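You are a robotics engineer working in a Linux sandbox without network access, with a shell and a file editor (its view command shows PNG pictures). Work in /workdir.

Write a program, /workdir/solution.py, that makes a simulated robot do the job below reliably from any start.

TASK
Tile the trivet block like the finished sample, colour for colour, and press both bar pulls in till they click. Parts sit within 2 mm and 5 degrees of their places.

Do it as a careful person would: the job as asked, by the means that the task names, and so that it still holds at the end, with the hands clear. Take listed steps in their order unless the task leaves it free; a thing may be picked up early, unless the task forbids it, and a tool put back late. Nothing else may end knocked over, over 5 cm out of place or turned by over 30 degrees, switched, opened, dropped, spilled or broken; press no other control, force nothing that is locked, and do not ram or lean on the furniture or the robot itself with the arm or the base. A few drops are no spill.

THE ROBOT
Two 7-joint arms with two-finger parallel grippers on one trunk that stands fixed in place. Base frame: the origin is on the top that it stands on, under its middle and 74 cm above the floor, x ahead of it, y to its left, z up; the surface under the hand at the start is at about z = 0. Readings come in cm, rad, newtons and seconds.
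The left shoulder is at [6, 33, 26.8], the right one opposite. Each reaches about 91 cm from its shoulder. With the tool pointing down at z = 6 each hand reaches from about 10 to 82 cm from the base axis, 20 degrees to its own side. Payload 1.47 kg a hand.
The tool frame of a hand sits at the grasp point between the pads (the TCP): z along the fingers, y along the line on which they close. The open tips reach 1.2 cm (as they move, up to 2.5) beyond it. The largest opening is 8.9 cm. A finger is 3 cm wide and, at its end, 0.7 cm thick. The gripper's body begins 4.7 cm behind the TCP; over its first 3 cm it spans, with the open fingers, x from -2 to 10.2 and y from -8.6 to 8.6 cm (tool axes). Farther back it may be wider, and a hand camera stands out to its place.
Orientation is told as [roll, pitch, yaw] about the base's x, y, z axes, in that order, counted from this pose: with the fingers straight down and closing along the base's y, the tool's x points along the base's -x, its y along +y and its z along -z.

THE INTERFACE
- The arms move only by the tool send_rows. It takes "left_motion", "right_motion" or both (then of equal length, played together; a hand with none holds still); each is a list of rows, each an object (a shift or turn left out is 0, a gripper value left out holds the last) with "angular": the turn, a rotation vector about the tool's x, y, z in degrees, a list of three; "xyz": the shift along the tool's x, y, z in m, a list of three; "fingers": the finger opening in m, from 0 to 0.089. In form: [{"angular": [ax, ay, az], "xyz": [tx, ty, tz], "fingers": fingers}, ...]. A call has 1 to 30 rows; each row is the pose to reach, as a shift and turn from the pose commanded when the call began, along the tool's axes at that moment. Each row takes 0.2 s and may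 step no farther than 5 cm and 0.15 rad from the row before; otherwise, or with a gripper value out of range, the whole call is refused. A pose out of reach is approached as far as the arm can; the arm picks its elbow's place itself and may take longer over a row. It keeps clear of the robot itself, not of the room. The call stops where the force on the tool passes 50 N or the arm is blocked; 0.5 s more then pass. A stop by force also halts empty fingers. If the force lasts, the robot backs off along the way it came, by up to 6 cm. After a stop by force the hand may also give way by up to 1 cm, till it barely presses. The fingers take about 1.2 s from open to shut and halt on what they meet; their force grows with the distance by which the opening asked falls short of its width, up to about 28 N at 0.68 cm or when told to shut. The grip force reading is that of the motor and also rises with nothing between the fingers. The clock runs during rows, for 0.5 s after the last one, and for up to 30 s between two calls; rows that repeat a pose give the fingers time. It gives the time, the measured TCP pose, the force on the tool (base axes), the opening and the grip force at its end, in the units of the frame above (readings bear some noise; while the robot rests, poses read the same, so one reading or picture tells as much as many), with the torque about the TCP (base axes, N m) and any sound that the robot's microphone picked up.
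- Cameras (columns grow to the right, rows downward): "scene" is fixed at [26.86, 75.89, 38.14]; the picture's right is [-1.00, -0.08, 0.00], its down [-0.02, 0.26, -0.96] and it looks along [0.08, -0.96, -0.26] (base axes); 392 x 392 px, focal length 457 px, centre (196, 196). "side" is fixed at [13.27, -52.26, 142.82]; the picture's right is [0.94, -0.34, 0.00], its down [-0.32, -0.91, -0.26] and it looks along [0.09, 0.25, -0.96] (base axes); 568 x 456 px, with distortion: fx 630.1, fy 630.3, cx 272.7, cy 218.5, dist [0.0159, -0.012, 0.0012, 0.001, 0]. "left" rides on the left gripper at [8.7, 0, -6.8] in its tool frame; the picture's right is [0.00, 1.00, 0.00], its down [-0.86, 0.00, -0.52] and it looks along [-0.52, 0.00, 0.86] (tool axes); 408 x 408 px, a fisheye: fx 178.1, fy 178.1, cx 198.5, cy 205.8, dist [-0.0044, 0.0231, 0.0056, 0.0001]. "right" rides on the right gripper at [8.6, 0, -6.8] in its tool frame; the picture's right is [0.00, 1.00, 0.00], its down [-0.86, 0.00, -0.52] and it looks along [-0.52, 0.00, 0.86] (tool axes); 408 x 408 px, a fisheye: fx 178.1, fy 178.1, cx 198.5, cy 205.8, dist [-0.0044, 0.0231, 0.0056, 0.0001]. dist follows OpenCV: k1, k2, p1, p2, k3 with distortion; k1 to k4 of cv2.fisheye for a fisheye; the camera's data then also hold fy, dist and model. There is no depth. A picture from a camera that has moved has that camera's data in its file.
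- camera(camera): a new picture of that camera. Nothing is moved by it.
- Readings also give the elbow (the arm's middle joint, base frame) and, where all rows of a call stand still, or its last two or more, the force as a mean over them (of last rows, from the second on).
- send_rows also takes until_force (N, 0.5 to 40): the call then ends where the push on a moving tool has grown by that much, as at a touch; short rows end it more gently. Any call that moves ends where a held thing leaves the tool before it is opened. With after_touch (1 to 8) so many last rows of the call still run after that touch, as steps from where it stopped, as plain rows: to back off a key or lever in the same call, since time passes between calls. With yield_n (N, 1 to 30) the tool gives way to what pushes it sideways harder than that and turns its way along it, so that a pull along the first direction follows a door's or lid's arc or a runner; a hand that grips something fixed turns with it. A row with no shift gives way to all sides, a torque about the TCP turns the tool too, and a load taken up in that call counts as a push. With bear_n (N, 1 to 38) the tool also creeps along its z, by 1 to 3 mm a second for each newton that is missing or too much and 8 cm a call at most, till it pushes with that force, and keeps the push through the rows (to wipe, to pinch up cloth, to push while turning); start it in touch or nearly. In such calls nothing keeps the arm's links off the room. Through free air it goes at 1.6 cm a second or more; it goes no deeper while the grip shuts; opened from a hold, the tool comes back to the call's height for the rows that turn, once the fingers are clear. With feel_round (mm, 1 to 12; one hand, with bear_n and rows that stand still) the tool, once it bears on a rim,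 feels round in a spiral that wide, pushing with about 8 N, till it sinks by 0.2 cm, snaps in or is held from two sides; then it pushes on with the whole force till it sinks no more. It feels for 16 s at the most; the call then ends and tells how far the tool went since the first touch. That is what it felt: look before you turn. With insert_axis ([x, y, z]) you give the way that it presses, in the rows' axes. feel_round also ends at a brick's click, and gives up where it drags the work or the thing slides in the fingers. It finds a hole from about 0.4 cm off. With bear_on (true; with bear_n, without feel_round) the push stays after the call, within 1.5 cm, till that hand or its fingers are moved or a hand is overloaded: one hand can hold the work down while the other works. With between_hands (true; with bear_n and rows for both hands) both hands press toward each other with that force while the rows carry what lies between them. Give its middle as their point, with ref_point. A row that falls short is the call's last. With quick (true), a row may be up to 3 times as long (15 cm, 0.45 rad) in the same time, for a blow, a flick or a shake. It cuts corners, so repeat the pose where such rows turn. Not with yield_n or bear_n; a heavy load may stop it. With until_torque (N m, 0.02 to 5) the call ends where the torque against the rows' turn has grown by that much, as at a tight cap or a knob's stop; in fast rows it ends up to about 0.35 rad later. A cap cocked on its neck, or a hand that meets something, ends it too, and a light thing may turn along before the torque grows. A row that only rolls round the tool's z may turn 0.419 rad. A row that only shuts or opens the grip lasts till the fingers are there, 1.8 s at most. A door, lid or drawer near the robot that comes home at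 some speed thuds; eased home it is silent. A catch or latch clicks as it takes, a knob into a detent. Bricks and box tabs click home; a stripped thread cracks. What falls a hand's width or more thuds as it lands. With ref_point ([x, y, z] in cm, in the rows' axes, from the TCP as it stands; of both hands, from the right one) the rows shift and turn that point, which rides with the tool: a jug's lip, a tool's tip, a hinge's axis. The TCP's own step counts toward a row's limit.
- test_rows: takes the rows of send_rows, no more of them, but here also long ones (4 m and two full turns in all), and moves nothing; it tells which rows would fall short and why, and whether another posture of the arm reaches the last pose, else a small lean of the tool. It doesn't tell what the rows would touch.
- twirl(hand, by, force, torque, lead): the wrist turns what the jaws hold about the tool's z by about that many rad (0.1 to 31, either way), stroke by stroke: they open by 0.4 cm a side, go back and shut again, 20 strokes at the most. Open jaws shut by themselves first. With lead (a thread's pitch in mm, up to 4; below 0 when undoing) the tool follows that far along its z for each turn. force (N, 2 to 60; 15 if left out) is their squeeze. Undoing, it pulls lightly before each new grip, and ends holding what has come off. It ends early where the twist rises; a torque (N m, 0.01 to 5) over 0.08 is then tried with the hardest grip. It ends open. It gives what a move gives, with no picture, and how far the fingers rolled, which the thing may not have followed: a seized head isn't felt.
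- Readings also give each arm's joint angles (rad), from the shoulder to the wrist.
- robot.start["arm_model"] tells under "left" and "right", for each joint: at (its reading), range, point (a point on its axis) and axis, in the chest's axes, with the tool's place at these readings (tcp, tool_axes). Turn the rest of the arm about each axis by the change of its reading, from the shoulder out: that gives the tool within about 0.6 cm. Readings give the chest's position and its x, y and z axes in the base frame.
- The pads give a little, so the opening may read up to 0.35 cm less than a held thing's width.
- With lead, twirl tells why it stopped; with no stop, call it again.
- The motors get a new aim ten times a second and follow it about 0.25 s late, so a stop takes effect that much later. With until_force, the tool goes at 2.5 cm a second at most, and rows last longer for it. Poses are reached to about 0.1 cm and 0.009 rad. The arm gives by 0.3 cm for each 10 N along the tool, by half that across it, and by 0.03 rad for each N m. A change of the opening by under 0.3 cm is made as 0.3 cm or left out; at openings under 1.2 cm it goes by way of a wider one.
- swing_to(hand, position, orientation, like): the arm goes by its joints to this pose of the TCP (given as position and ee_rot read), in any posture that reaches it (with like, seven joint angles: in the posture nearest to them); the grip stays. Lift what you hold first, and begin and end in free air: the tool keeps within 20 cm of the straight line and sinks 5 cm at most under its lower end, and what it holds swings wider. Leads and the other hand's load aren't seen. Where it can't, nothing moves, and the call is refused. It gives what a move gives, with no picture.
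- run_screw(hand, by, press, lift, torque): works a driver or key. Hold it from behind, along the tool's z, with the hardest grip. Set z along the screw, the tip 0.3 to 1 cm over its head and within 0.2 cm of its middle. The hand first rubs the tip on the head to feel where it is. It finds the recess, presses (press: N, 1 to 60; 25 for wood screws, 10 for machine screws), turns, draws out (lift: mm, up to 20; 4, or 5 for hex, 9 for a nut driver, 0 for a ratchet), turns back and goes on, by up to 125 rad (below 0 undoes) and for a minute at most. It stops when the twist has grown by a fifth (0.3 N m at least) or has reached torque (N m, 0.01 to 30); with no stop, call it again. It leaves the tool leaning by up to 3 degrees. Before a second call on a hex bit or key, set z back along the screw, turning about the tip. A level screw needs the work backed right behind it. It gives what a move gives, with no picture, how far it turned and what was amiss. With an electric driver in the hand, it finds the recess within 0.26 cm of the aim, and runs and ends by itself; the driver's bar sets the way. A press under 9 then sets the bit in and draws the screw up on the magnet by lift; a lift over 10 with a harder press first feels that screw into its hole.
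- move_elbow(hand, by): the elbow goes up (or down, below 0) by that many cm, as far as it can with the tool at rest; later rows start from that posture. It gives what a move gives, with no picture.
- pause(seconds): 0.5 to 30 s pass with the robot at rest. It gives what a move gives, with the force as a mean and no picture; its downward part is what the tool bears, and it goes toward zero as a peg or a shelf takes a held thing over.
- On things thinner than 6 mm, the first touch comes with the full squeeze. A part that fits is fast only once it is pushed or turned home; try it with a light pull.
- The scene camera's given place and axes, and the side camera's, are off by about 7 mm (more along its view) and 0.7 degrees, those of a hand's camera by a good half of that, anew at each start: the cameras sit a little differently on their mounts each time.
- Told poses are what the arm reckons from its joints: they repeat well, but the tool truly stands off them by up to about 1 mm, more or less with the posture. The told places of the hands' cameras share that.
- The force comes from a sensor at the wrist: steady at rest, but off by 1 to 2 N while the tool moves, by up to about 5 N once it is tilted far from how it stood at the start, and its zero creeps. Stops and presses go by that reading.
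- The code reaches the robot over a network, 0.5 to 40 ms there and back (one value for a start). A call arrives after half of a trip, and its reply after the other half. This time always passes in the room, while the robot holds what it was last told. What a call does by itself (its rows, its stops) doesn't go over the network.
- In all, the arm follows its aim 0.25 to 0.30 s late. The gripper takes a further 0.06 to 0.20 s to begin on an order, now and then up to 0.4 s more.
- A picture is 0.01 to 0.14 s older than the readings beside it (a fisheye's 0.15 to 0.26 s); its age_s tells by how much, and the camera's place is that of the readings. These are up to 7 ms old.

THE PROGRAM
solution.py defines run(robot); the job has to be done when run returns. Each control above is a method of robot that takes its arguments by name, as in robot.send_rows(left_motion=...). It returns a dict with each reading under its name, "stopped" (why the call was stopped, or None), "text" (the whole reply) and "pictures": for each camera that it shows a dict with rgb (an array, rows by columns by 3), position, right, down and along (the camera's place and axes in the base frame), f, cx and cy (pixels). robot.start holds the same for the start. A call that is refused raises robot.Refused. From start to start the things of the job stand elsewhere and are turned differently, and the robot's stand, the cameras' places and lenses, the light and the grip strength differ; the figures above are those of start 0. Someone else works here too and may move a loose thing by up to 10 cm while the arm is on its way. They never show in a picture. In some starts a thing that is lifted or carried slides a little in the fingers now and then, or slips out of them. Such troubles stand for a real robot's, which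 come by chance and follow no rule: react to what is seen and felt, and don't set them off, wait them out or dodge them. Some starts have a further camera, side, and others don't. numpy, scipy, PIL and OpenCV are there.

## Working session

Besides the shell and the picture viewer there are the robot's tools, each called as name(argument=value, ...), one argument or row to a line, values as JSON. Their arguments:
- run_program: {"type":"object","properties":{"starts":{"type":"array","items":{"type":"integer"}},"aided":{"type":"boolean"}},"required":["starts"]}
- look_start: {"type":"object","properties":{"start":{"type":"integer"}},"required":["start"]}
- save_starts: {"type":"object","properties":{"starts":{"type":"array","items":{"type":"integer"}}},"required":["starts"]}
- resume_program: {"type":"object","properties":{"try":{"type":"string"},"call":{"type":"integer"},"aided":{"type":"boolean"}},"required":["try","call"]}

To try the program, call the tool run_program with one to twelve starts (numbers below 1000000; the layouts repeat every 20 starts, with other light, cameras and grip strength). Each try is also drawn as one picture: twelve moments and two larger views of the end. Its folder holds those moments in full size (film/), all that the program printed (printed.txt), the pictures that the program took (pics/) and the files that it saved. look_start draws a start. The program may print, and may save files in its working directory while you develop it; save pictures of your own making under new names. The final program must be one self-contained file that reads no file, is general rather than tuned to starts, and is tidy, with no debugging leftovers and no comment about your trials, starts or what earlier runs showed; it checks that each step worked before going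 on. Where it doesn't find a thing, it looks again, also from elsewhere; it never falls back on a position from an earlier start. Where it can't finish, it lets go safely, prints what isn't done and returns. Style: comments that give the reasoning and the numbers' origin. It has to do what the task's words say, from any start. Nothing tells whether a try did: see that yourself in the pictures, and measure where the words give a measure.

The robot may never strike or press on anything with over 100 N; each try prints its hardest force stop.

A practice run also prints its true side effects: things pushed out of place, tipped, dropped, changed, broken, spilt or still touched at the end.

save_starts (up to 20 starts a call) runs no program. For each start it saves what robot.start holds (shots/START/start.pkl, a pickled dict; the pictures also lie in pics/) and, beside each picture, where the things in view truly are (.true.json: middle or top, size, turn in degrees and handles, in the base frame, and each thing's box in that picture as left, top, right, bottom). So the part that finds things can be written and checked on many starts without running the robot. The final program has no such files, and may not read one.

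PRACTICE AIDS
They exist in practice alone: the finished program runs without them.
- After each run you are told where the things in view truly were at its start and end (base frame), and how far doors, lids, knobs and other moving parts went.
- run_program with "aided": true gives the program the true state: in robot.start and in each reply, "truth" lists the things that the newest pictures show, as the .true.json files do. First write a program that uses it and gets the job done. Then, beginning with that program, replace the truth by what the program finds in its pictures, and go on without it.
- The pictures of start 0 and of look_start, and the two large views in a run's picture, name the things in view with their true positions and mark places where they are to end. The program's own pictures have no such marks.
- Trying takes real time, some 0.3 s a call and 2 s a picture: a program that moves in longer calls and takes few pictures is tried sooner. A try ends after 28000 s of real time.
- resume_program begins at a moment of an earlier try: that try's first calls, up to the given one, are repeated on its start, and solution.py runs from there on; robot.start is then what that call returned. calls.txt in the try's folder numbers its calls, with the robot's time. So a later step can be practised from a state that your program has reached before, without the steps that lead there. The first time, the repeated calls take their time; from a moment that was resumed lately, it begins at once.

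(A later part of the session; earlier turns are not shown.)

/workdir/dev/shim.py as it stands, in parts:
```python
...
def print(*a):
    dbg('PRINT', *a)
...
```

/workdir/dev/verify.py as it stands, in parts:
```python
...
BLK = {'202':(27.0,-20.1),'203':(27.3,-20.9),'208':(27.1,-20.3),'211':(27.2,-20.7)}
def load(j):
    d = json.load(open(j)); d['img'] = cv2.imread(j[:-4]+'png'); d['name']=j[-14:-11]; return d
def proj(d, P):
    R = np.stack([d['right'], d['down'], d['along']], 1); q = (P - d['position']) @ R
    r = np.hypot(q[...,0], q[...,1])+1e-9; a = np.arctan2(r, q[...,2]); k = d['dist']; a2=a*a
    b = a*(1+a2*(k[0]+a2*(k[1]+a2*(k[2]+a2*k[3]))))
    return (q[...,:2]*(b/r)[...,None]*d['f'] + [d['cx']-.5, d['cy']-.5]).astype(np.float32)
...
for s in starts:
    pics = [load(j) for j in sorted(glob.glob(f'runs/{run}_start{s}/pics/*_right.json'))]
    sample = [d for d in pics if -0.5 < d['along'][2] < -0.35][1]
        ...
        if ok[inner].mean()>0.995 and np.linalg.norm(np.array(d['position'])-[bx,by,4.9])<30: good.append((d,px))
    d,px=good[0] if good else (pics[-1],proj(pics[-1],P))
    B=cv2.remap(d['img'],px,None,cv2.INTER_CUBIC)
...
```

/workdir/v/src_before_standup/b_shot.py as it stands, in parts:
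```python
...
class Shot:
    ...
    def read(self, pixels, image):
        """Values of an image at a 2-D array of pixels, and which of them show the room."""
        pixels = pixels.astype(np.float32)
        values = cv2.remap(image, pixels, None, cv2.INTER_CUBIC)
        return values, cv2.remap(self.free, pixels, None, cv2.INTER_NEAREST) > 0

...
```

View /tmp/verify.png

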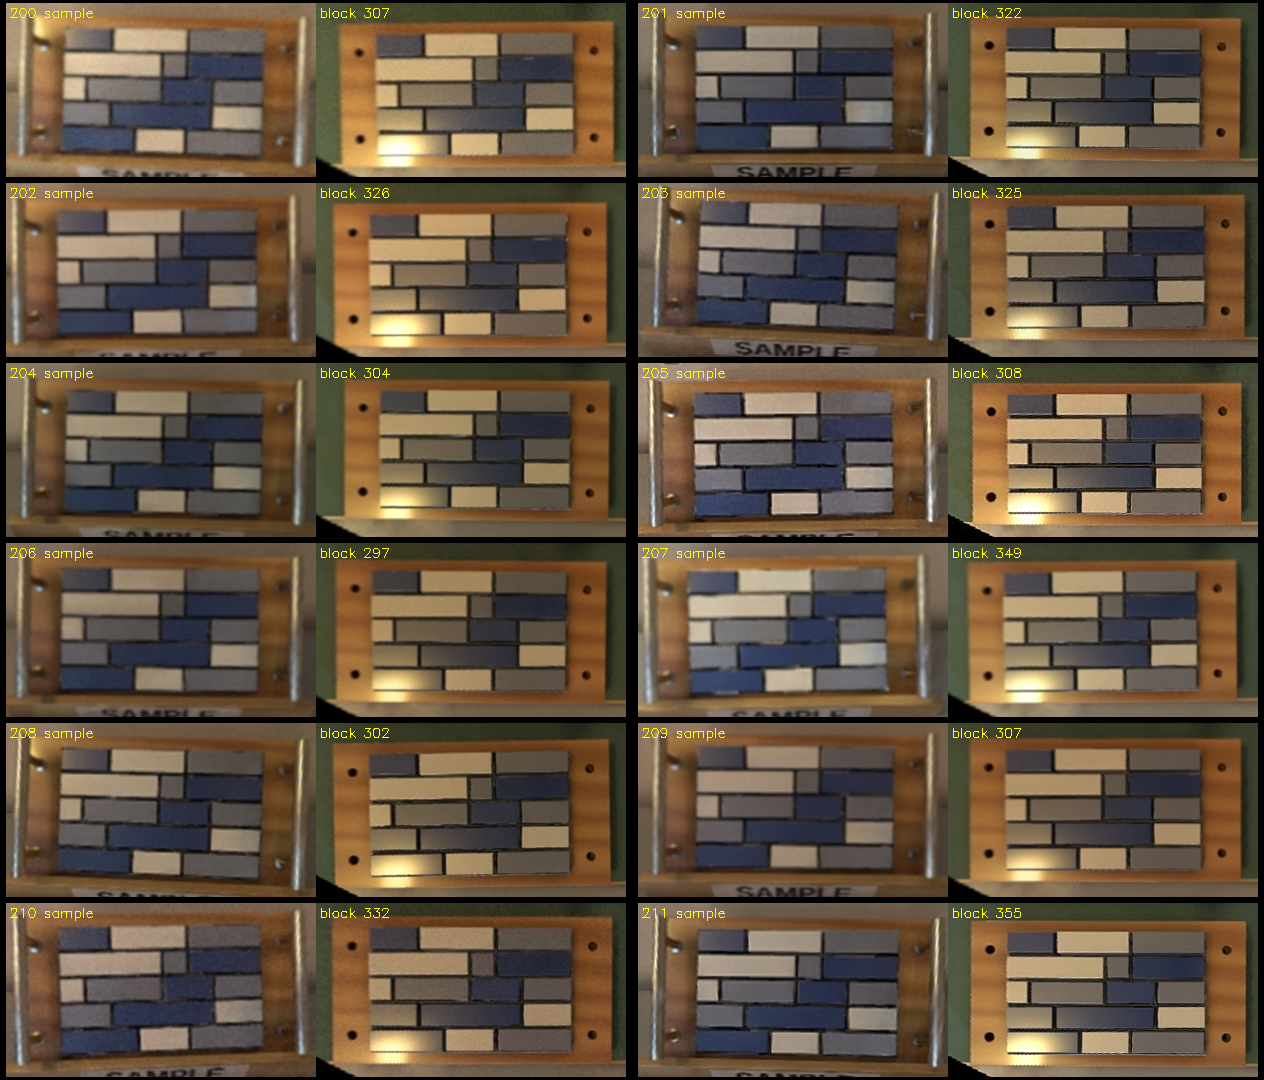

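```bash
cd /workdir && python3 - <<'EOF'
import cv2, numpy as np, glob
cells=[]
for s in range(200,212):
    f=cv2.imread(f'runs/033_start{s}/film.png')
    a=f[600:790,860:1060]
    e=cv2.imread(sorted(glob.glob(f'runs/033_start{s}/film/*'))[-1])
    b=e[150:300,200:400]
    last=cv2.imread(sorted(glob.glob(f'runs/033_start{s}/pics/*_right.png'))[-1])
    c=cv2.resize(last[0:300,50:350],(210,210),interpolation=cv2.INTER_AREA)
    b=cv2.resize(b,(280,210),interpolation=cv2.INTER_CUBIC)
    cell=np.hstack([b,c]); cv2.putText(cell,str(s),(3,14),0,.5,(0,255,255),1)
    cells.append(np.pad(cell,((2,2),(4,4),(0,0))))
cv2.imwrite('/tmp/ends.png',np.vstack([np.hstack(cells[i:i+3]) for i in range(0,12,3)]))
EOF
sed -e 's/d,px=good\[0\] if good/d,px=good[-1] if good/' -e 's#/tmp/verify.png#/tmp/verify2.png#' dev/verify.py > /tmp/v2.py && python3 /tmp/v2.py 033 200 201 202 203 204 205 206 207 208 209 210 211
```

```text
(no output)
```

View /tmp/ends.png

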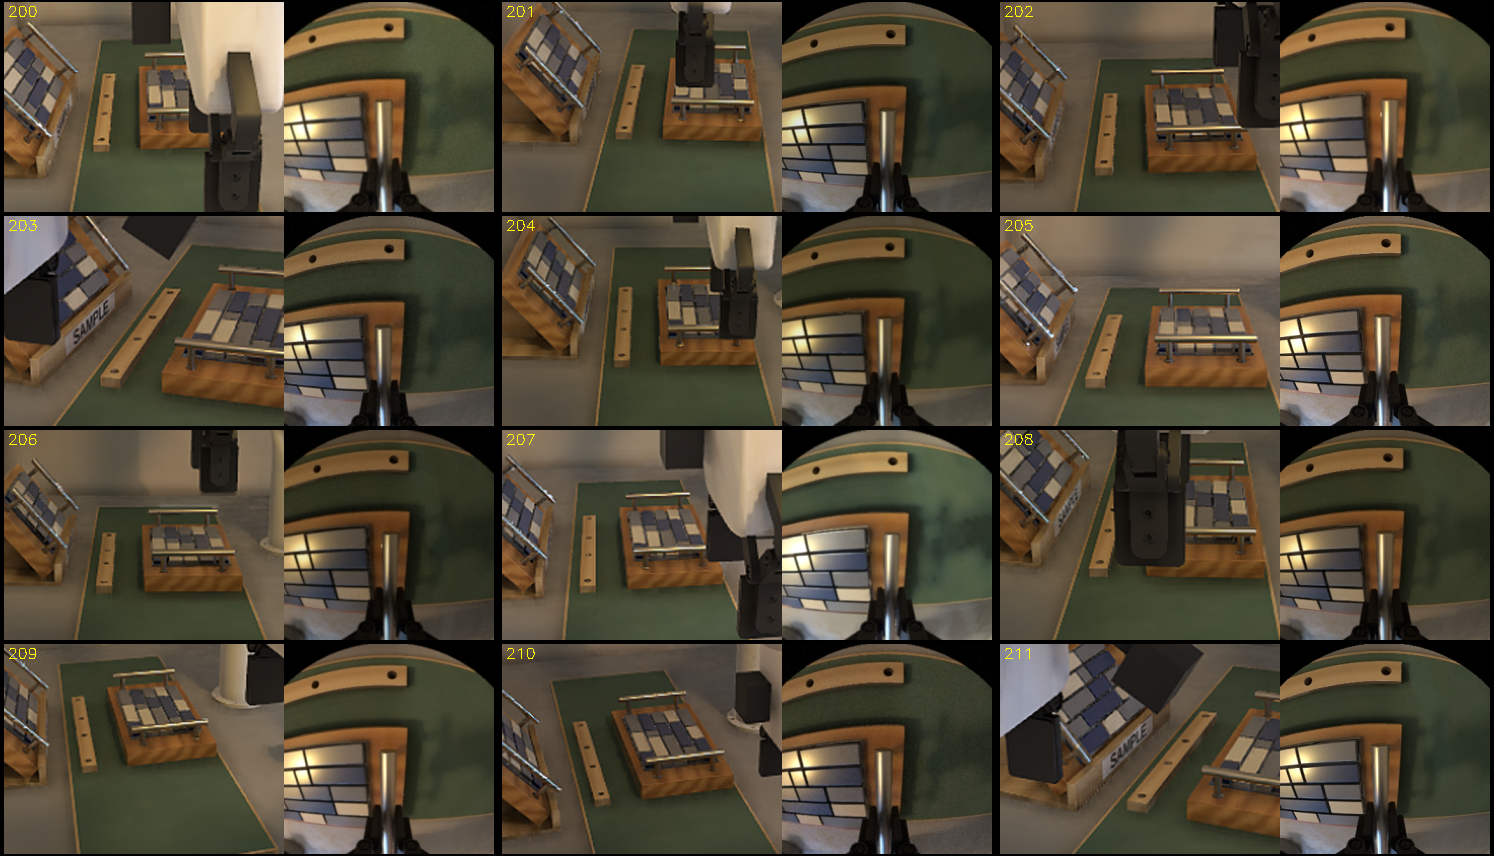

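View /tmp/verify2.png

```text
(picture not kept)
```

```bash
cd /workdir && cat > /tmp/v3.py <<'EOF'
exec(open('dev/verify.py').read().split('cells=[]')[0])
cells=[]
for s in starts:
    pics = [load(j) for j in sorted(glob.glob(f'runs/{run}_start{s}/pics/*_right.json'))]
    bx,by=BLK.get(s,(27.5,-22.0))
    U,V=np.meshgrid(np.linspace(-11,11,264),np.linspace(-7,7,168))
    P=np.stack([bx-V,by-U,np.full(U.shape,4.9)],-1)
    inner=(abs(U)<10.5)&(abs(V)<6.6); tile=(abs(U+6.5)<3.4)&(abs(V-5.2)<0.8)
    first=None; best=None
    for i,d in enumerate(pics[-40:]):
        px=proj(d,P); ok=(np.hypot(px[...,0]-204,px[...,1]-204)<195)&(px[...,1]<235)
        if first is None and ok[inner].mean()>0.995 and np.linalg.norm(np.array(d['position'])-[bx,by,4.9])<30: first=i
        if first is not None and i<=first+2 and ok[tile].all():
            B=cv2.remap(d['img'],px,None,cv2.INTER_CUBIC)
            if best is None or B[tile].mean()<best[0]: best=(B[tile].mean(),B,d['name'],np.median(B[tile],0)[::-1])
    print(s,best[2],best[3]); B=best[1]
    cv2.putText(B,f'{s} {best[2]}',(3,14),0,.45,(0,255,255),1); cells.append(np.pad(B,((3,3),(4,4),(0,0))))
cv2.imwrite('/tmp/verify3.png',np.vstack([np.hstack(cells[i:i+4]) for i in range(0,len(cells),4)]))
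EOF
python3 /tmp/v3.py 033 200 201 202 203 204 205 206 207 208 209 210 211
```

```text
200 307 [233.5 202.  136. ]
201 322 [197. 175. 120.]
202 326 [228. 191. 126.]
203 325 [190. 168. 122.]
204 304 [203. 177. 113.]
205 308 [248. 216. 149.]
206 297 [199. 168. 108.]
207 349 [222. 197. 139.]
208 302 [183. 156. 104.]
209 307 [194. 163. 111.]
210 332 [198. 167. 116.]
211 355 [219. 194. 139.]
```

View /tmp/verify3.png

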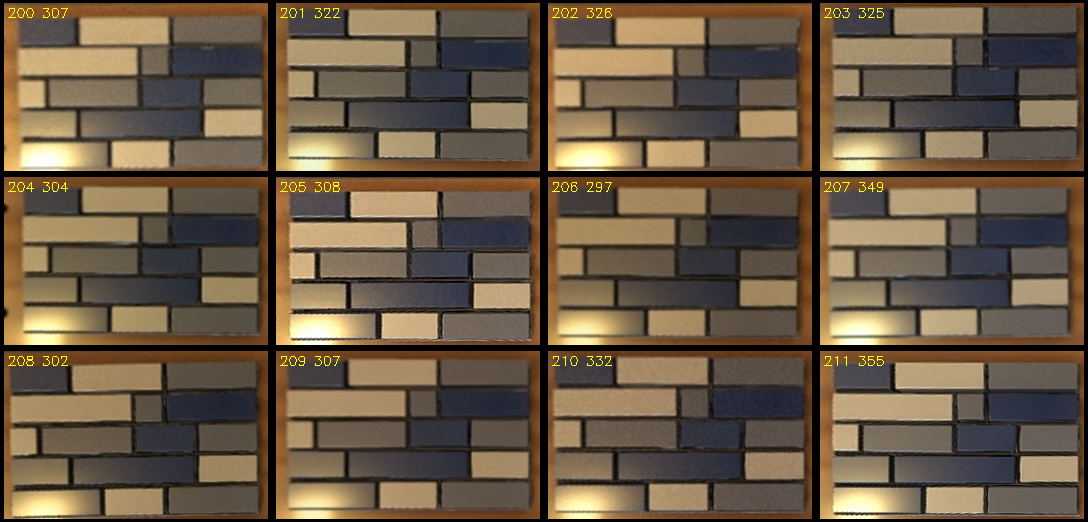

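```bash
cd /workdir && cat > /tmp/v3.py <<'EOF'
exec(open('dev/verify.py').read().split('cells=[]')[0])
cells=[]
for s in starts:
    pics = [load(j) for j in sorted(glob.glob(f'runs/{run}_start{s}/pics/*_right.json'))]
    bx,by=BLK.get(s,(27.5,-22.0))
    U,V=np.meshgrid(np.linspace(-11,11,264),np.linspace(-7,7,168))
    P=np.stack([bx-V,by-U,np.full(U.shape,4.9)],-1)
    inner=(abs(U)<10.5)&(abs(V)<6.6); tile=(abs(U+6.5)<3.4)&(abs(V-5.2)<0.8)
    pics=pics[-44:]; pxs=[proj(d,P) for d in pics]
    oks=[(np.hypot(px[...,0]-204,px[...,1]-204)<195)&(px[...,1]<235) for px in pxs]
    first=next(i for i,d in enumerate(pics) if i>=4 and oks[i][inner].mean()>0.995 and np.linalg.norm(np.array(d['position'])-[bx,by,4.9])<30)
    views=[(cv2.remap(pics[i]['img'],pxs[i],None,cv2.INTER_CUBIC),pics[i]['name']) for i in range(first-2,first+1) if oks[i][tile].mean()>0.6]
    B,name=min(views,key=lambda v:np.median(v[0][tile]))
    print(s,name,np.median(B[tile],0)[::-1])
    cv2.putText(B,f'{s} {name}',(3,14),0,.45,(0,255,255),1); cells.append(np.pad(B,((3,3),(4,4),(0,0))))
cv2.imwrite('/tmp/verify3.png',np.vstack([np.hstack(cells[i:i+4]) for i in range(0,len(cells),4)]))
EOF
python3 /tmp/v3.py 033 200 201 202 203 204 205 206 207 208 209 210 211
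```

```text
200 303 [64. 65. 73.]
201 317 [51. 54. 64.]
202 322 [64. 63. 68.]
203 321 [45. 48. 60.]
204 299 [46. 48. 53.]
205 304 [53.5 55.  65. ]
206 293 [54. 53. 59.]
207 344 [60. 62. 72.]
208 297 [51. 52. 60.]
209 303 [59. 58. 68.]
210 327 [51. 52. 62.]
211 351 [61. 64. 79.]
```

View /tmp/verify3.png

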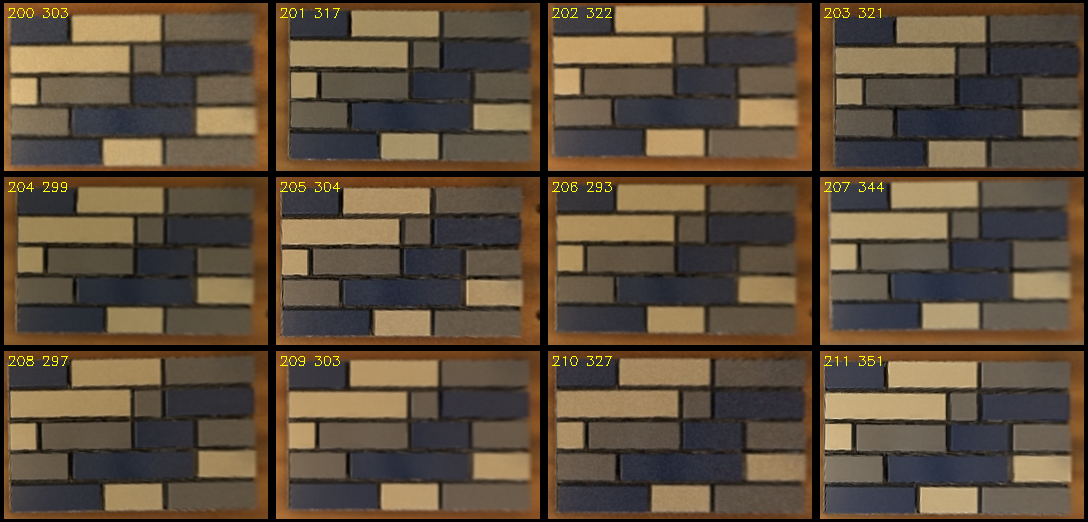

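```bash
cd /workdir && cat src/g_tiles.py
```

```text
# ---------------------------------------------------------------- finding a stray tile

def spot(bench, tile, shots):
    """The likeliest place of a stray tile in shots from a few sides: (score, pose, shape).

    One shot gives the direction to it; its height and lean come from all together.
    A tile in plain view scores about 0.9, an empty pocket of its size below 0.5."""
    flat, on_edge = TileShape(tile.length), TileShape(tile.length, TILE_HEIGHT, TILE_WIDTH)
    # It may lie flat, lean on something or stand on its edge; each is another rectangle from above.
    postures = [(flat, 0), (flat, 35), (flat, 60), (on_edge, 0)]
    sizes = [(tile.length * math.cos(math.radians(lean)) + TILE_HEIGHT * math.sin(math.radians(lean)), shape.width)
             for shape, lean in postures]
    guesses = [[] for _ in postures]
    for shot, level in product(shots, np.linspace(bench.mat + TILE_HEIGHT, bench.height(2 * TILE_HEIGHT), 4)):
        for score, k, pose in find_rectangles([shot], shot.eye.at_height(level).p, 13, sizes, most=6):
            colour = shot.colour(pose, *sizes[k])
            if colour is not None and colour_distance(colour, tile.colour) < 2 * SAME_GLAZE:
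                guesses[k].append((score, pose))
    best = (0.0, None, None)
    for (shape, lean), some in zip(postures, guesses):
        for (_, guess), pitch in product(sorted(some, key=lambda hit: -hit[0])[:16], {lean, -lean}):
            start = guess * frame(pitch=pitch) * frame(z=TILE_HEIGHT / 2 if lean else 0)
            pose, support = fit(shape, start, shots, (0.5, 0.5, 1, 12, 12, 5), (7, 5, 3.5, 2.5, 1.5), within=0.8)
            colour = dullest(shot.colour(pose, tile.length, shape.width) for shot in shots)
            if len(support) == 4 and colour is not None and is_free(bench, tile, pose * frame(z=-shape.height / 2)):
                shares = list(support.values())
                score = (np.mean(shares) + min(shares)) / 2 - 0.35 * colour_distance(colour, tile.colour)
                if score > best[0]:
                    best = (score, pose, shape)
    return best


def is_free(bench, tile, middle):
    """Whether a tile's axis could lie here: over the table, and 0.25 cm clear of the block and the other tiles."""
    points = middle(grid(np.array([-0.3, 0, 0.3]) * tile.length, [0])) - [0, 0, 0.25]
    solids = [(bench.block, *BLOCK[:2]), *(other.footprint() for other in bench.tiles(tile))]
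    return middle.p[2] > bench.mat - MAT_HEIGHT and room_among(points, solids) > 0


def settle(bench, tile, pose, shape):
    """Note where a tile was found.  Height is seen better than lean: at the mat's height it lies flat."""
    level = bench.mat + shape.height
    tile.pose = pose.levelled().at_height(level) if abs(pose.p[2] - level) < 0.25 else pose
    tile.shape, tile.astray = shape, False


def look_round(bench, tile, x, y):
    """Look for a stray tile round a point of the block's frame.  Loose tiles there may have been knocked too."""
    shots = bench.looks([bench.over_block(x + dx, y + dy, 10) for dx, dy in ((-5, 0), (2, 4), (2, -4))])
    if len(shots) < 2:
        return 0.0, None, None
    for other in bench.tiles(tile):
        if other.pose.p[2] < bench.height(0) and apart(other.pose, bench.block * frame(x, y)) < 9:
            pose, support = fit(other.shape, other.pose, shots, (0.3, 0.3, 0, 0, 0, 3))
            if well_seen(support, 4, 0.3, 0.6):
                other.pose = pose
            else:
                score, pose, shape = spot(bench, other, shots)
                if score > 0.7:    # else it may just lie under the stray one
                    settle(bench, other, pose, shape)
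    return spot(bench, tile, shots)


def search(bench, tile):
    tile.astray = True
    found = bench.search(tile.pose, lambda x, y: look_round(bench, tile, x, y))
    if not found:
        raise GiveUp("a tile was lost")
    settle(bench, tile, *found)


# ---------------------------------------------------------------- laying the tiles

GRIP_DEPTH = 0.45    # fingertips under a tile's top: they stay just over the ribs


def finger_points(tips, opening):
    """Points in both fingers, whose backs widen upward by about 0.3 cm for each cm."""
    points = []
    for side, rise in product((-1, 1), np.arange(0, 5, 0.8)):
        thickness = FINGER[1] + 0.3 * rise
        points.append(area(tips * frame(0, side * (opening + thickness) / 2, rise), FINGER[0], thickness))
    return np.array(points)


class Tiler:
    """Takes each tile to its pocket."""

    def __init__(self, bench):
        self.bench, self.arm = bench, bench.arm
        self.held = None     # the tile's pose in the hand
        self.spare = None    # where a tile was last set aside

    def lay(self, pocket, may_wait=False):
        """Lay a pocket's tile; False if it is hemmed in and waits till its neighbours are gone.

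        Each round brings the tile a step nearer; after a setback the next one begins with a search."""
        bench, tile = self.bench, pocket.tile
        for attempt in range(16):
            try:
                if self.arm.holding:
                    self.set_aside(tile)
                self.arm.keep_posture()
                if tile.astray or not self.sight(tile):
                    search(bench, tile)
                if apart(tile.pose, bench.block * pocket.place) < 1.2 and not tile.on_edge and self.seat(pocket):
                    return True
                grip = self.plan_grip(tile, attempt)
                if grip is None and may_wait and self.lies_flat(tile):
                    return False
                if grip is None:
                    self.shove_clear(tile)
                elif self.pick(tile, *grip):
                    self.place(tile, pocket)
                    if self.seat(pocket):
                        return True
                    raise Setback("it does not sit in its pocket")
            except Setback as setback:
                print(f"{pocket}: {setback}")
                tile.astray = True
                if isinstance(setback, Slipped):
                    tile.pose = self.arm.pose
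        raise GiveUp(f"{pocket} could not be laid")

    # ---- taking a tile up

    def lies_flat(self, tile):
        return abs(tile.pose.p[2] - self.bench.mat - TILE_HEIGHT) < 0.1

    def sight(self, tile):
        """Look straight down on a tile, where no side face blurs its outline.  False if it is not there."""
        pose = handy(tile.pose.levelled(), 90 if tile.units == 1 else 180)
        shot = self.bench.look_from(camera_over(pose.p, self.bench.height(CARRY), pose.yaw), 3.8)
        seen, support = fit(tile.shape, pose, [shot], (0.3, 0.3, 0, 0, 0, 3), (5, 2.5, 1.5))
        if well_seen(support):
            tile.pose = seen
        return well_seen(support)

    def plan_grip(self, tile, attempt):
        """Where the fingers have room beside a tile: (hand pose, opening, width), or None.

        Best is the middle of its long sides; its ends and a narrower opening
        come second.  Later attempts try other places along it."""
        wanted = (0, 0, 0, 0.25, -0.25)[attempt % 5]
        best = (math.inf, None)
        for turn, width, length in ((0, tile.shape.width, tile.length), (90, tile.length, tile.shape.width)):
            for play, share in product((1.6, 0.8), np.linspace(-0.5, 0.5, 11)):
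                face = tile.pose * frame(yaw=turn) * frame(share * length)
                tips = handy(face.levelled()) * frame(z=-GRIP_DEPTH)
                room = self.bench.room(finger_points(tips, width + play), tile)
                cost = (abs(share - wanted) + (width > tile.shape.width) + angle_between(tips, self.bench.block) / 900
                        - 0.5 * play - min(room, 0.5))
                if width + play <= WIDE and room > 0.15 and cost < best[0] and (turn == 0 or tile.pose.tilt < 30):
                    best = (cost, (leaned(tips) * frame(z=tip_reach(width)), width + play, width))
        return best[1]

    def pick(self, tile, hand, opening, width):
        """Grip a tile.  True if it is held level and by its long sides, so that it can be laid."""
        arm = self.arm
        flat = self.lies_flat(tile) and hand.tilt < 1
        over = hand * frame(z=1.2 if flat else 3.0)
        self.bench.go(over, opening)
        arm.trim(over, 0.12)
        # Where its height is less sure, the fingers go deeper if they can.
        arm.touch(hand * frame(z=0 if flat else -0.4), force=4.0, step=0.3)
        if arm.pose.p[2] > hand.p[2] + 0.25:
            raise Setback("the fingers did not get down beside it")
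        held = arm.pose.inverse() * tile.pose
        if not arm.grip(width):
            arm.fingers(opening)
            raise Setback("the fingers did not shut on it")
        by_ends = width > tile.shape.width
        self.held = frame(held.p[0], 0, held.p[2], 90 if by_ends else 0)    # the pads centre and square it
        return flat and not by_ends

    def shove(self, start, end):
        """Push sideways with the shut fingertips, which go from one pose to the other."""
        arm = self.arm
        start, end = start * frame(z=TIP), end * frame(z=TIP)
        self.bench.go(start * frame(z=1.5), 0.0)
        if not arm.touch(start, force=4.0, step=0.3):
            arm.touch(end, force=4.0, step=0.2)
        arm.move(arm.pose * frame(z=1.5))

    def shove_clear(self, tile):
        """Push a hemmed-in tile along its length, the way that has more room."""
        pose, push = handy(tile.pose.levelled()) * frame(z=-GRIP_DEPTH), 3.0
        behind = (tile.length + FINGER[0]) / 2

        def room(way):
            fingers = finger_points(pose * frame(-way * (behind + 0.5)), 0.0)
            ahead = area(pose * frame(way * (tile.length + push) / 2), push, TILE_WIDTH - 0.4)
            return min(self.bench.room(fingers, tile), self.bench.room(ahead, tile))

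        way = max((-1, 1), key=room)
        self.shove(pose * frame(-way * (behind + 0.5)), pose * frame(way * (push - behind)))
        tile.astray = True

    # ---- putting it down

    def set_aside(self, tile):
        """Put the held tile flat on a free place of the mat, to be gripped afresh."""
        bench, arm = self.bench, self.arm

        def merit(place):
            room = bench.room(area(frame(z=-TILE_HEIGHT) * place, tile.length + 2, TILE_WIDTH), tile)
            # If it has to be set aside once more, the last place may be at fault.
            return min(room, 6.0 if tile.on_edge else 3.0) - 0.01 * apart(place, arm.pose) - 1.5 * (place is self.spare)

        self.spare = place = max(bench.spare_places, key=merit)
        hand = handy(place * frame(yaw=-self.held.yaw)) * frame(*-self.held.p)
        bench.go(hand.at_height(bench.height(CARRY + 2)), step=2.5)    # a leaning tile hangs lower
        arm.touch(hand * frame(z=-0.5), step=0.25)
        top = arm.pose * self.held
        tile.pose, tile.astray = top.at_height(place.p[2]), False
        self.let_go()
        if tile.on_edge:
            # A push at its upper edge tips it over.
            top = handy(top) * frame(z=-GRIP_DEPTH)
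            self.shove(top * frame(0, -1.8), top * frame(0, 0.6))
            tile.astray = True

    def measure_held(self, tile, shot):
        """Where the tile is in the fingers now, or None.  It can only slide along the pads."""
        best = (1.0, None)    # one end has to be seen in full, or both by half
        most = round((tile.length / 2 + 1) / 0.25)
        for slide in sorted(0.25 * np.arange(-most, most + 1), key=abs):
            pose, support = fit(tile.shape, shot.hand * self.held * frame(slide), [shot],
                                (0.2, 0.05, 0.1, 0, 2, 0), (3, 1.5))
            score = support.get(0, 0) + support.get(1, 0) - 0.3 * min(abs(slide), 1.5)
            if score >= best[0]:
                best = (score, shot.hand.inverse() * pose)
            if slide == 0 and score > 1.5:
                break
        return best[1]

    def place(self, tile, pocket):
        """Carry a tile to its pocket, lower it by touch and let go."""
        bench, arm = self.bench, self.arm
        # It travels along the middle row, which is laid first: if it slips there, it is easy to take up again.
        entry = np.clip(bench.block.local(arm.pose.p)[0], -BLOCK[0] / 2, BLOCK[0] / 2)
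        via = [bench.block * frame(x) for x in (entry, pocket.place.p[0])]
        hover = frame(z=TILE_HEIGHT + 0.45)    # its underside 0.45 cm over its neighbours
        bench.go(hover * bench.block * pocket.place * self.held.inverse(), step=2.5, via=via)
        shot = arm.look()
        seen = self.measure_held(tile, shot)
        if seen is None or seen.tilt > 5:
            raise Setback("it does not lie straight in the fingers")
        half = tile.length / 2 + 0.2
        shot.hide((shot.hand * seen)(corners((-half, half), (-1.3, 1.3), (0, -1.1))))
        block = bench.check_block(shot)
        # This look and the one before the grip are both good to 0.1 cm: take the mean, unless it has slid.
        slide = seen.p[0] - self.held.p[0]
        self.held = self.held * frame(slide if abs(slide) > 0.2 else slide / 2)
        hand = block * pocket.place * self.held.inverse()
        arm.trim(hover * hand)
        arm.touch(frame(z=-0.4) * hand)
        tile.pose = bench.block * pocket.place
        self.let_go()

    def let_go(self):
        arm = self.arm
        arm.fingers(min(arm.opening + 0.8, WIDE))
        arm.move(frame(z=1.5) * arm.pose)

    def seat(self, pocket):
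        """Feel whether a tile is down in its pocket, and square it up if not."""
        bench = self.bench
        place = bench.block * pocket.place
        for squared in (False, True):
            if apart(self.arm.pose, place) > 1.5:
                bench.go(place.at_height(bench.height(CARRY)))
            # With one edge on a rib, it stands 0.25 cm proud even under the fingertips.
            if abs(bench.feel_height(place, 1.2)) < 0.13:
                pocket.tile.pose, pocket.filled = place, True
                return True
            if not squared:
                self.square_up(place, pocket.tile.length)
        return False

    def square_up(self, place, length):
        """Sweep in from all four sides, just over the laid tiles: what stands proud slides off the ribs."""
        arm = self.arm
        skim = place * frame(z=0.1)
        arm.move(skim * frame(z=TIP + 1.5), opening=4.4)
        if not arm.touch(skim * frame(z=TIP), force=4.0, step=0.3):
            arm.fingers(TILE_WIDTH + 0.1)
            arm.fingers(TILE_WIDTH + 1.0)
        flush = (length + FINGER[0]) / 2 - 0.1    # once the tile has dropped in, the tips pass over it
        for way in (-1, 1):
            self.shove(skim * frame(way * (flush + 1.3)), skim * frame(way * flush))
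```

```bash
cd /workdir && cat src/f_bench.py
```

```text
# ---------------------------------------------------------------- the bench

WIDE = 8.8     # fingers out of the camera's way
CARRY = 5.7    # TCP over the block: a held tile clears laid tiles and racked pulls
LOOKOUTS = [(38, -20), (38, 0), (38, -40), (50, -20), (28, -20)]    # spread over the right arm's reach
SAME_GLAZE = 0.5    # colour_distance: two different glazes are 0.6 or more apart


class Tile:
    def __init__(self, units, pose, colour):
        self.units, self.length = units, tile_length(units)
        self.colour = colour
        self.pose = pose         # of its upper face, where it was last seen or left
        self.shape = TileShape(self.length)
        self.astray = False      # it is no longer there

    @property
    def on_edge(self):
        return self.shape.height > self.shape.width

    def footprint(self):
        return self.pose, self.length, self.shape.width


def colour_distance(a, b):
    difference = a - b
    return math.hypot(difference.mean(), HUE_WEIGHT * np.linalg.norm(difference - difference.mean()))


def area(pose, length, width):
    return pose(grid(np.linspace(-0.5, 0.5, 13) * length, np.linspace(-0.5, 0.5, 5) * width))


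def clearance(points, footprints):
    """The least level distance from the points to the rectangles; below 0 inside one."""
    least = np.inf
    for pose, length, width in footprints:
        outside = np.abs(pose.levelled().local(points)[..., :2]) - [length / 2, width / 2]
        distance = np.linalg.norm(np.maximum(outside, 0), axis=-1) + np.minimum(outside.max(-1), 0)
        least = distance.min(initial=least)
    return least


def room_among(points, footprints):
    """The least level distance from the points to those rectangles that are higher than they."""
    return min(clearance(points[points[..., 2] < top[0].p[2]], [top]) for top in footprints)


def well_seen(support, sides=4, least=0.45, mean=0.75):
    shares = list(support.values())
    return len(shares) >= sides and min(shares) >= least and np.mean(shares) >= mean


class Bench:
    """What is known of the things on the table, and how the arm gets about among them."""

    def __init__(self, robot):
        self.arm = Arm(robot, "right")
        self.block = self.rack = self.easel = None    # the poses of their tops
        self.pockets = []
        self.spare_places = []    # places on the mat that tiles have stood on
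        self.racked = [-1, 1]     # the ends of the rack whose pull is waiting
        self.pulls_home = set()   # the ends of the block that have theirs

    def height(self, over_block):
        return self.block.p[2] + over_block

    @property
    def mat(self):
        return self.height(-BLOCK[2])

    def tiles(self, but=None):
        return [pocket.tile for pocket in self.pockets if pocket.tile is not but and not pocket.tile.astray]

    def racked_bar(self, end):
        return self.rack.at_height(self.mat + BAR_IN_RACK[1]) * frame(end * BAR_IN_RACK[0])

    def fitted_bar(self, end):
        """The pose of a bar that is home, turned the way that suits the wrist at that end."""
        return self.block * frame(end * HOLE[0], 0, BAR_HOME, -90 * end)

    def room(self, points, but=None):
        """The least level distance from the points to anything that stands higher than they do, save one tile."""
        ribs = (self.block * frame(z=RIB_HEIGHT), UNITS * PITCH + 0.2, ROWS * PITCH + 0.2)
        bars = [*map(self.racked_bar, self.racked), *map(self.fitted_bar, self.pulls_home)]
        return room_among(points, [(self.block, *BLOCK[:2]), ribs, (self.rack, *RACK[:2]), (self.easel, *EASEL),
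                                   *((bar * frame(z=BAR_RADIUS), BAR_LENGTH, RACK[1]) for bar in bars),
                                   *(tile.footprint() for tile in self.tiles(but))])

    # ---- getting about

    def go(self, target, opening=None, step=4.0, via=(), carry=CARRY):
        """Up, across and down.  If the elbow has drifted to where the arm falls short, reset it and go again."""
        arm = self.arm
        for mended in (False, True):
            level = max(target.p[2], self.height(carry) if self.block else 0)
            route = [arm.pose.at_height(level)] if arm.pose.p[2] < level - 0.5 else []
            route += [pose.at_height(level) for pose in via]
            route += [target.at_height(level)] if target.p[2] < level - 0.5 else []
            try:
                return arm.move(*route, target, opening=opening, step=step)
            except FellShort:
                if mended:
                    raise
                arm.swing_home()

    def look_from(self, pose, opening=WIDE):
        self.go(pose, None if self.arm.holding else opening)
        return self.arm.look()

    def looks(self, views):
        """Shots from those of the hand poses that the arm reaches."""
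        shots = []
        for pose in views:
            with suppress(FellShort):
                shots.append(self.look_from(pose))
        return shots

    def over_block(self, x, y, z, turn=0.0):
        """The hand pose with the camera over a point of the block's frame and the TCP z over the block."""
        return camera_over(self.block([x, y, 0]), self.height(z), self.block.yaw + turn)

    def search(self, last, look_round):
        """Look for a thing round its last place, then all over the mat.  Gives the best find, or None.

        `look_round` takes a point of the block's frame and gives (score, pose, ...).  A thing in
        plain view scores 0.6 or more, look-alikes mostly under 0.3; a poor match is a last resort."""
        last = self.block.local(last.p)[:2]
        whole_mat = sorted(product(range(-36, 37, 12), (-3, 11)), key=lambda station: math.dist(station, last))
        best = (0.35,)
        for station in [last, *whole_mat]:
            found = look_round(*station)
            if found[0] > 0.3:
                place = self.block.local(found[1].p)[:2]
                if found[0] < 0.7 or math.dist(place, station) > 7:
                    found = look_round(*place)
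            best = max(best, found, key=lambda hit: hit[0])
            if best[0] > 0.55:
                break
        return best[1:] or None

    def feel_height(self, pose, slack):
        """How far over a pose the shut fingertips meet something; infinite if not within `slack`."""
        hand = pose * frame(z=TIP)
        self.arm.move(hand * frame(z=slack), opening=0.0)
        touched = self.arm.touch(hand * frame(z=-slack), force=4.0)
        return self.arm.pose.p[2] - hand.p[2] if touched else -math.inf

    # ---- the block and the rack

    def find_block(self, height):
        """The block's rough pose, from high up."""
        for x, y in LOOKOUTS:
            for shot in self.looks([frame(x, y, 25)]):
                for _, _, pose in find_rectangles([shot], np.array([x - 5, y, height]), 36, [BLOCK[:2]], 0.3, False, 3):
                    pose, support = fit(BlockShape(), pose, [shot], (1, 1, 1, 2, 2, 3), (5, 3, 2))
                    if well_seen(support, 5, 0.5, 0.5):
                        return handy(pose.levelled().at_height(height))
        raise Setback("the block was not found")

    def calibrate(self):
        """Fit the camera's mount and the block's pose together, and read the pockets.

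        Turning the hand turns the mount's error with it, which tells the two
        apart.  Height is the one thing that this leaves open, so it is felt."""
        self.arm.mount[:] = 0
        self.block = self.find_block(MAT_HEIGHT + BLOCK[2])
        shots = self.looks([self.over_block(*view) for view in (
            (0, 4, 11, 90), (0, -3, 9, 90), (0, 4, 9, -90), (-8, 0, 13), (-5, 3, 8), (5, -2, 9))])
        if len(shots) < 4:
            raise Setback("the block is out of the arm's reach")
        slack, mount_slack = (1, 1, 0, 0, 0, 3), (0.4, 0.4, 0.4, 0.6, 0.6, 0.6)
        self.block, _ = fit(BlockShape(), self.block, shots, slack, (10, 6, 3), mount_slack)
        margin = self.block * frame(-HOLE[0])    # bare wood between two holes
        self.go(margin.at_height(self.height(CARRY)), 0.0)
        rise = self.feel_height(margin, 1.2)
        if not abs(rise) < 0.45:    # the ribs would read 0.5
            raise Setback("the block's top was not felt where it was seen")
        self.block, support = fit(BlockShape(), frame(z=rise) * self.block, shots, slack, (4, 2, 2), mount_slack)
        if not well_seen(support, 5, 0.7, 0.7):
            raise Setback("the pictures of the block do not agree")
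        self.pockets = read_pockets(shots, self.block)
        if not self.pockets or max(pocket.units for pocket in self.pockets) > 4:
            raise Setback("the block's ribs could not be read")

    def check_block(self, shot):
        """The block's pose as a close shot has it.  In doubt it is measured anew: a setback if it has moved."""
        block = self.block
        seen, support = fit(BlockShape(), block, [shot], (0.2, 0.2, 0, 0, 0, 0.5), (4, 2))
        shift = math.dist(seen(block.local(shot.hand.p)), shot.hand.p)
        if well_seen(support, 1, 0.0, 0.6) and shift < 0.5:
            # This look also holds the arm's error in this very posture, but is itself only good to 0.08 cm.
            share = 1 - 0.08 / max(shift, 0.16)
            return frame(*(block.p + share * (seen.p - block.p)), block.yaw + share * (seen.yaw - block.yaw))
        if self.block_has_moved():
            raise Setback("the block was not where it had been")
        self.go(shot.hand, step=2.5)
        return block

    def block_has_moved(self):
        """Measure the block anew.  If it has moved, what is laid in it has gone with it."""
        before = self.block
        for searched in (False, True):
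            shots = self.looks([self.over_block(*view) for view in ((-8, 0, 13), (3, 0, 11))])
            if shots:
                pose, support = fit(BlockShape(), self.block, shots, (1, 1, 0, 0, 0, 3), (8, 4, 2))
                if well_seen(support, 4, 0.0, 0.6):
                    break
            if searched:
                raise GiveUp("the block was lost")
            self.block = self.find_block(before.p[2])
        moved = apart(pose, before) > 0.4 or angle_between(pose, before) > 1.5    # more than the looks' own error
        self.block = pose * frame(yaw=180 if angle_between(pose, before, 360) > 90 else 0) if moved else before
        for pocket in self.pockets:
            if pocket.filled:
                pocket.tile.pose = self.block * pocket.place
        return moved

    def find_rack(self):
        """The rack's rough pose: the one long, narrow strip of wood beside the block."""
        middle = self.block.at_height(self.mat + RACK[2]).p
        for x, y in ((0, 2), (0, 8), (-12, 4), (12, 4)):
            for shot in self.looks([self.over_block(x, y, 21, 90)]):
                for score, _, pose in find_rectangles([shot], middle, 38, [RACK[:2]], 0.2, False, 20):
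                    beside = clearance(area(pose, *RACK[:2]), [(self.block, *BLOCK[:2])]) > 1
                    if beside and score > 0.35 and wood_share(shot, pose) > 0.6:
                        self.rack = handy(pose)
                        return
        raise Setback("the rack with the pulls was not found")

    # ---- the sample and the loose tiles

    def read_sample(self, shift):
        """The colour over each pocket, from three sides, since the glaze glares."""
        for x, y in LOOKOUTS:
            for shot in self.looks([frame(x + 5, y + shift, 25, pitch=-25)]):
                score, pose = find_sample(shot, self.pockets, self.mat - MAT_HEIGHT)
                if score < 0.25:    # a plain face scores 0, the sample about 0.5
                    continue
                shots = self.looks([frame(*(pose.p + [-10, side + shift, 14]), pitch=-33) for side in (-10, 0, 10)])
                score, pose = fit_sample(shots or [shot], self.pockets, pose)
                for pocket in self.pockets:
                    face = pose * pocket.place.at_height(0)
                    pocket.colour = dullest(s.colour(face, tile_length(pocket.units)) for s in shots + [shot])
                if score > 0.35 and all(pocket.colour is not None for pocket in self.pockets):
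                    self.easel = pose.levelled().at_height(2 * EASEL_MIDDLE)
                    return
        raise Setback("the sample was not found")

    def take_stock(self, shift):
        """Find the loose tiles, first off the block's ends and then farther round, and give each pocket one."""
        lengths = sorted({pocket.units for pocket in self.pockets})
        sizes = [(tile_length(units), TILE_WIDTH) for units in lengths]
        shots, hits = [], []
        for places in ([(22, 3), (33, 8), (-22, 8), (-33, 3)], [(-42, 6), (-28, -4), (0, 14), (28, 15), (42, 6)]):
            for shot in self.looks([self.over_block(x + shift, y, 13) for x, y in places]):
                shots.append(shot)
                below = shot.eye.at_height(self.mat + TILE_HEIGHT).p
                for score, k, pose in find_rectangles([shot], below, 17, sizes):
                    if score > 0.15 and clearance(area(pose, *sizes[k]), [(self.block, *BLOCK[:2])]) > -0.3:
                        pose, support = fit(TileShape(sizes[k][0]), pose, [shot], (0.3, 0.3, 0, 0, 0, 4), (2.5, 1.5))
                        if well_seen(support, 4, 0.0, 0.6):
                            hits.append((score + np.mean(list(support.values())), lengths[k], pose))
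            tiles = []
            for _, units, pose in sorted(hits, key=lambda hit: -hit[0]):
                length = tile_length(units)
                if clearance(area(pose, length, TILE_WIDTH), [tile.footprint() for tile in tiles]) > -0.4:
                    colour = dullest(shot.colour(pose, length) for shot in shots if apart(shot.eye, pose) < 20)
                    if colour is not None:
                        tiles.append(Tile(units, pose, colour))
            if self.match(tiles):
                self.spare_places = [pocket.tile.pose for pocket in self.pockets]
                return
        raise Setback("the loose tiles do not match the sample")

    def match(self, tiles):
        """Pair pockets and tiles by length and colour.  The easel stands in other light: one tint is allowed."""
        if len(tiles) < len(self.pockets):
            return False
        tint = np.zeros(3)
        for _ in range(3):
            cost = np.array([[colour_distance(pocket.colour + tint, tile.colour) if tile.units == pocket.units else 9.0
                              for tile in tiles] for pocket in self.pockets])
            rows, columns = linear_sum_assignment(cost ** 2)
            tint = np.median([tiles[c].colour - self.pockets[r].colour for r, c in zip(rows, columns)], 0)
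        for r, c in zip(rows, columns):
            self.pockets[r].tile = tiles[c]
        return cost[rows, columns].max() < SAME_GLAZE

    def doubtful_pockets(self):
        """The pockets that do not show their tile's colour."""
        shots = self.looks([self.over_block(*view) for view in ((-6, 0, 11), (0, 5, 11), (5, -2, 11))])
        doubtful = []
        for pocket in self.pockets:
            colour = dullest(shot.colour(self.block * pocket.place, pocket.tile.length) for shot in shots)
            if colour is None or colour_distance(colour, pocket.tile.colour) > SAME_GLAZE:
                doubtful.append(pocket)
        return doubtful


def wood_share(shot, rack):
    """How much of the rack's top looks like wood: twice as red as blue."""
    values, seen = shot.sample(area(rack, RACK[0] - 1, RACK[1] - 0.8))
    return np.mean(seen & (values[..., 0] > 1.8 * values[..., 2]))
```

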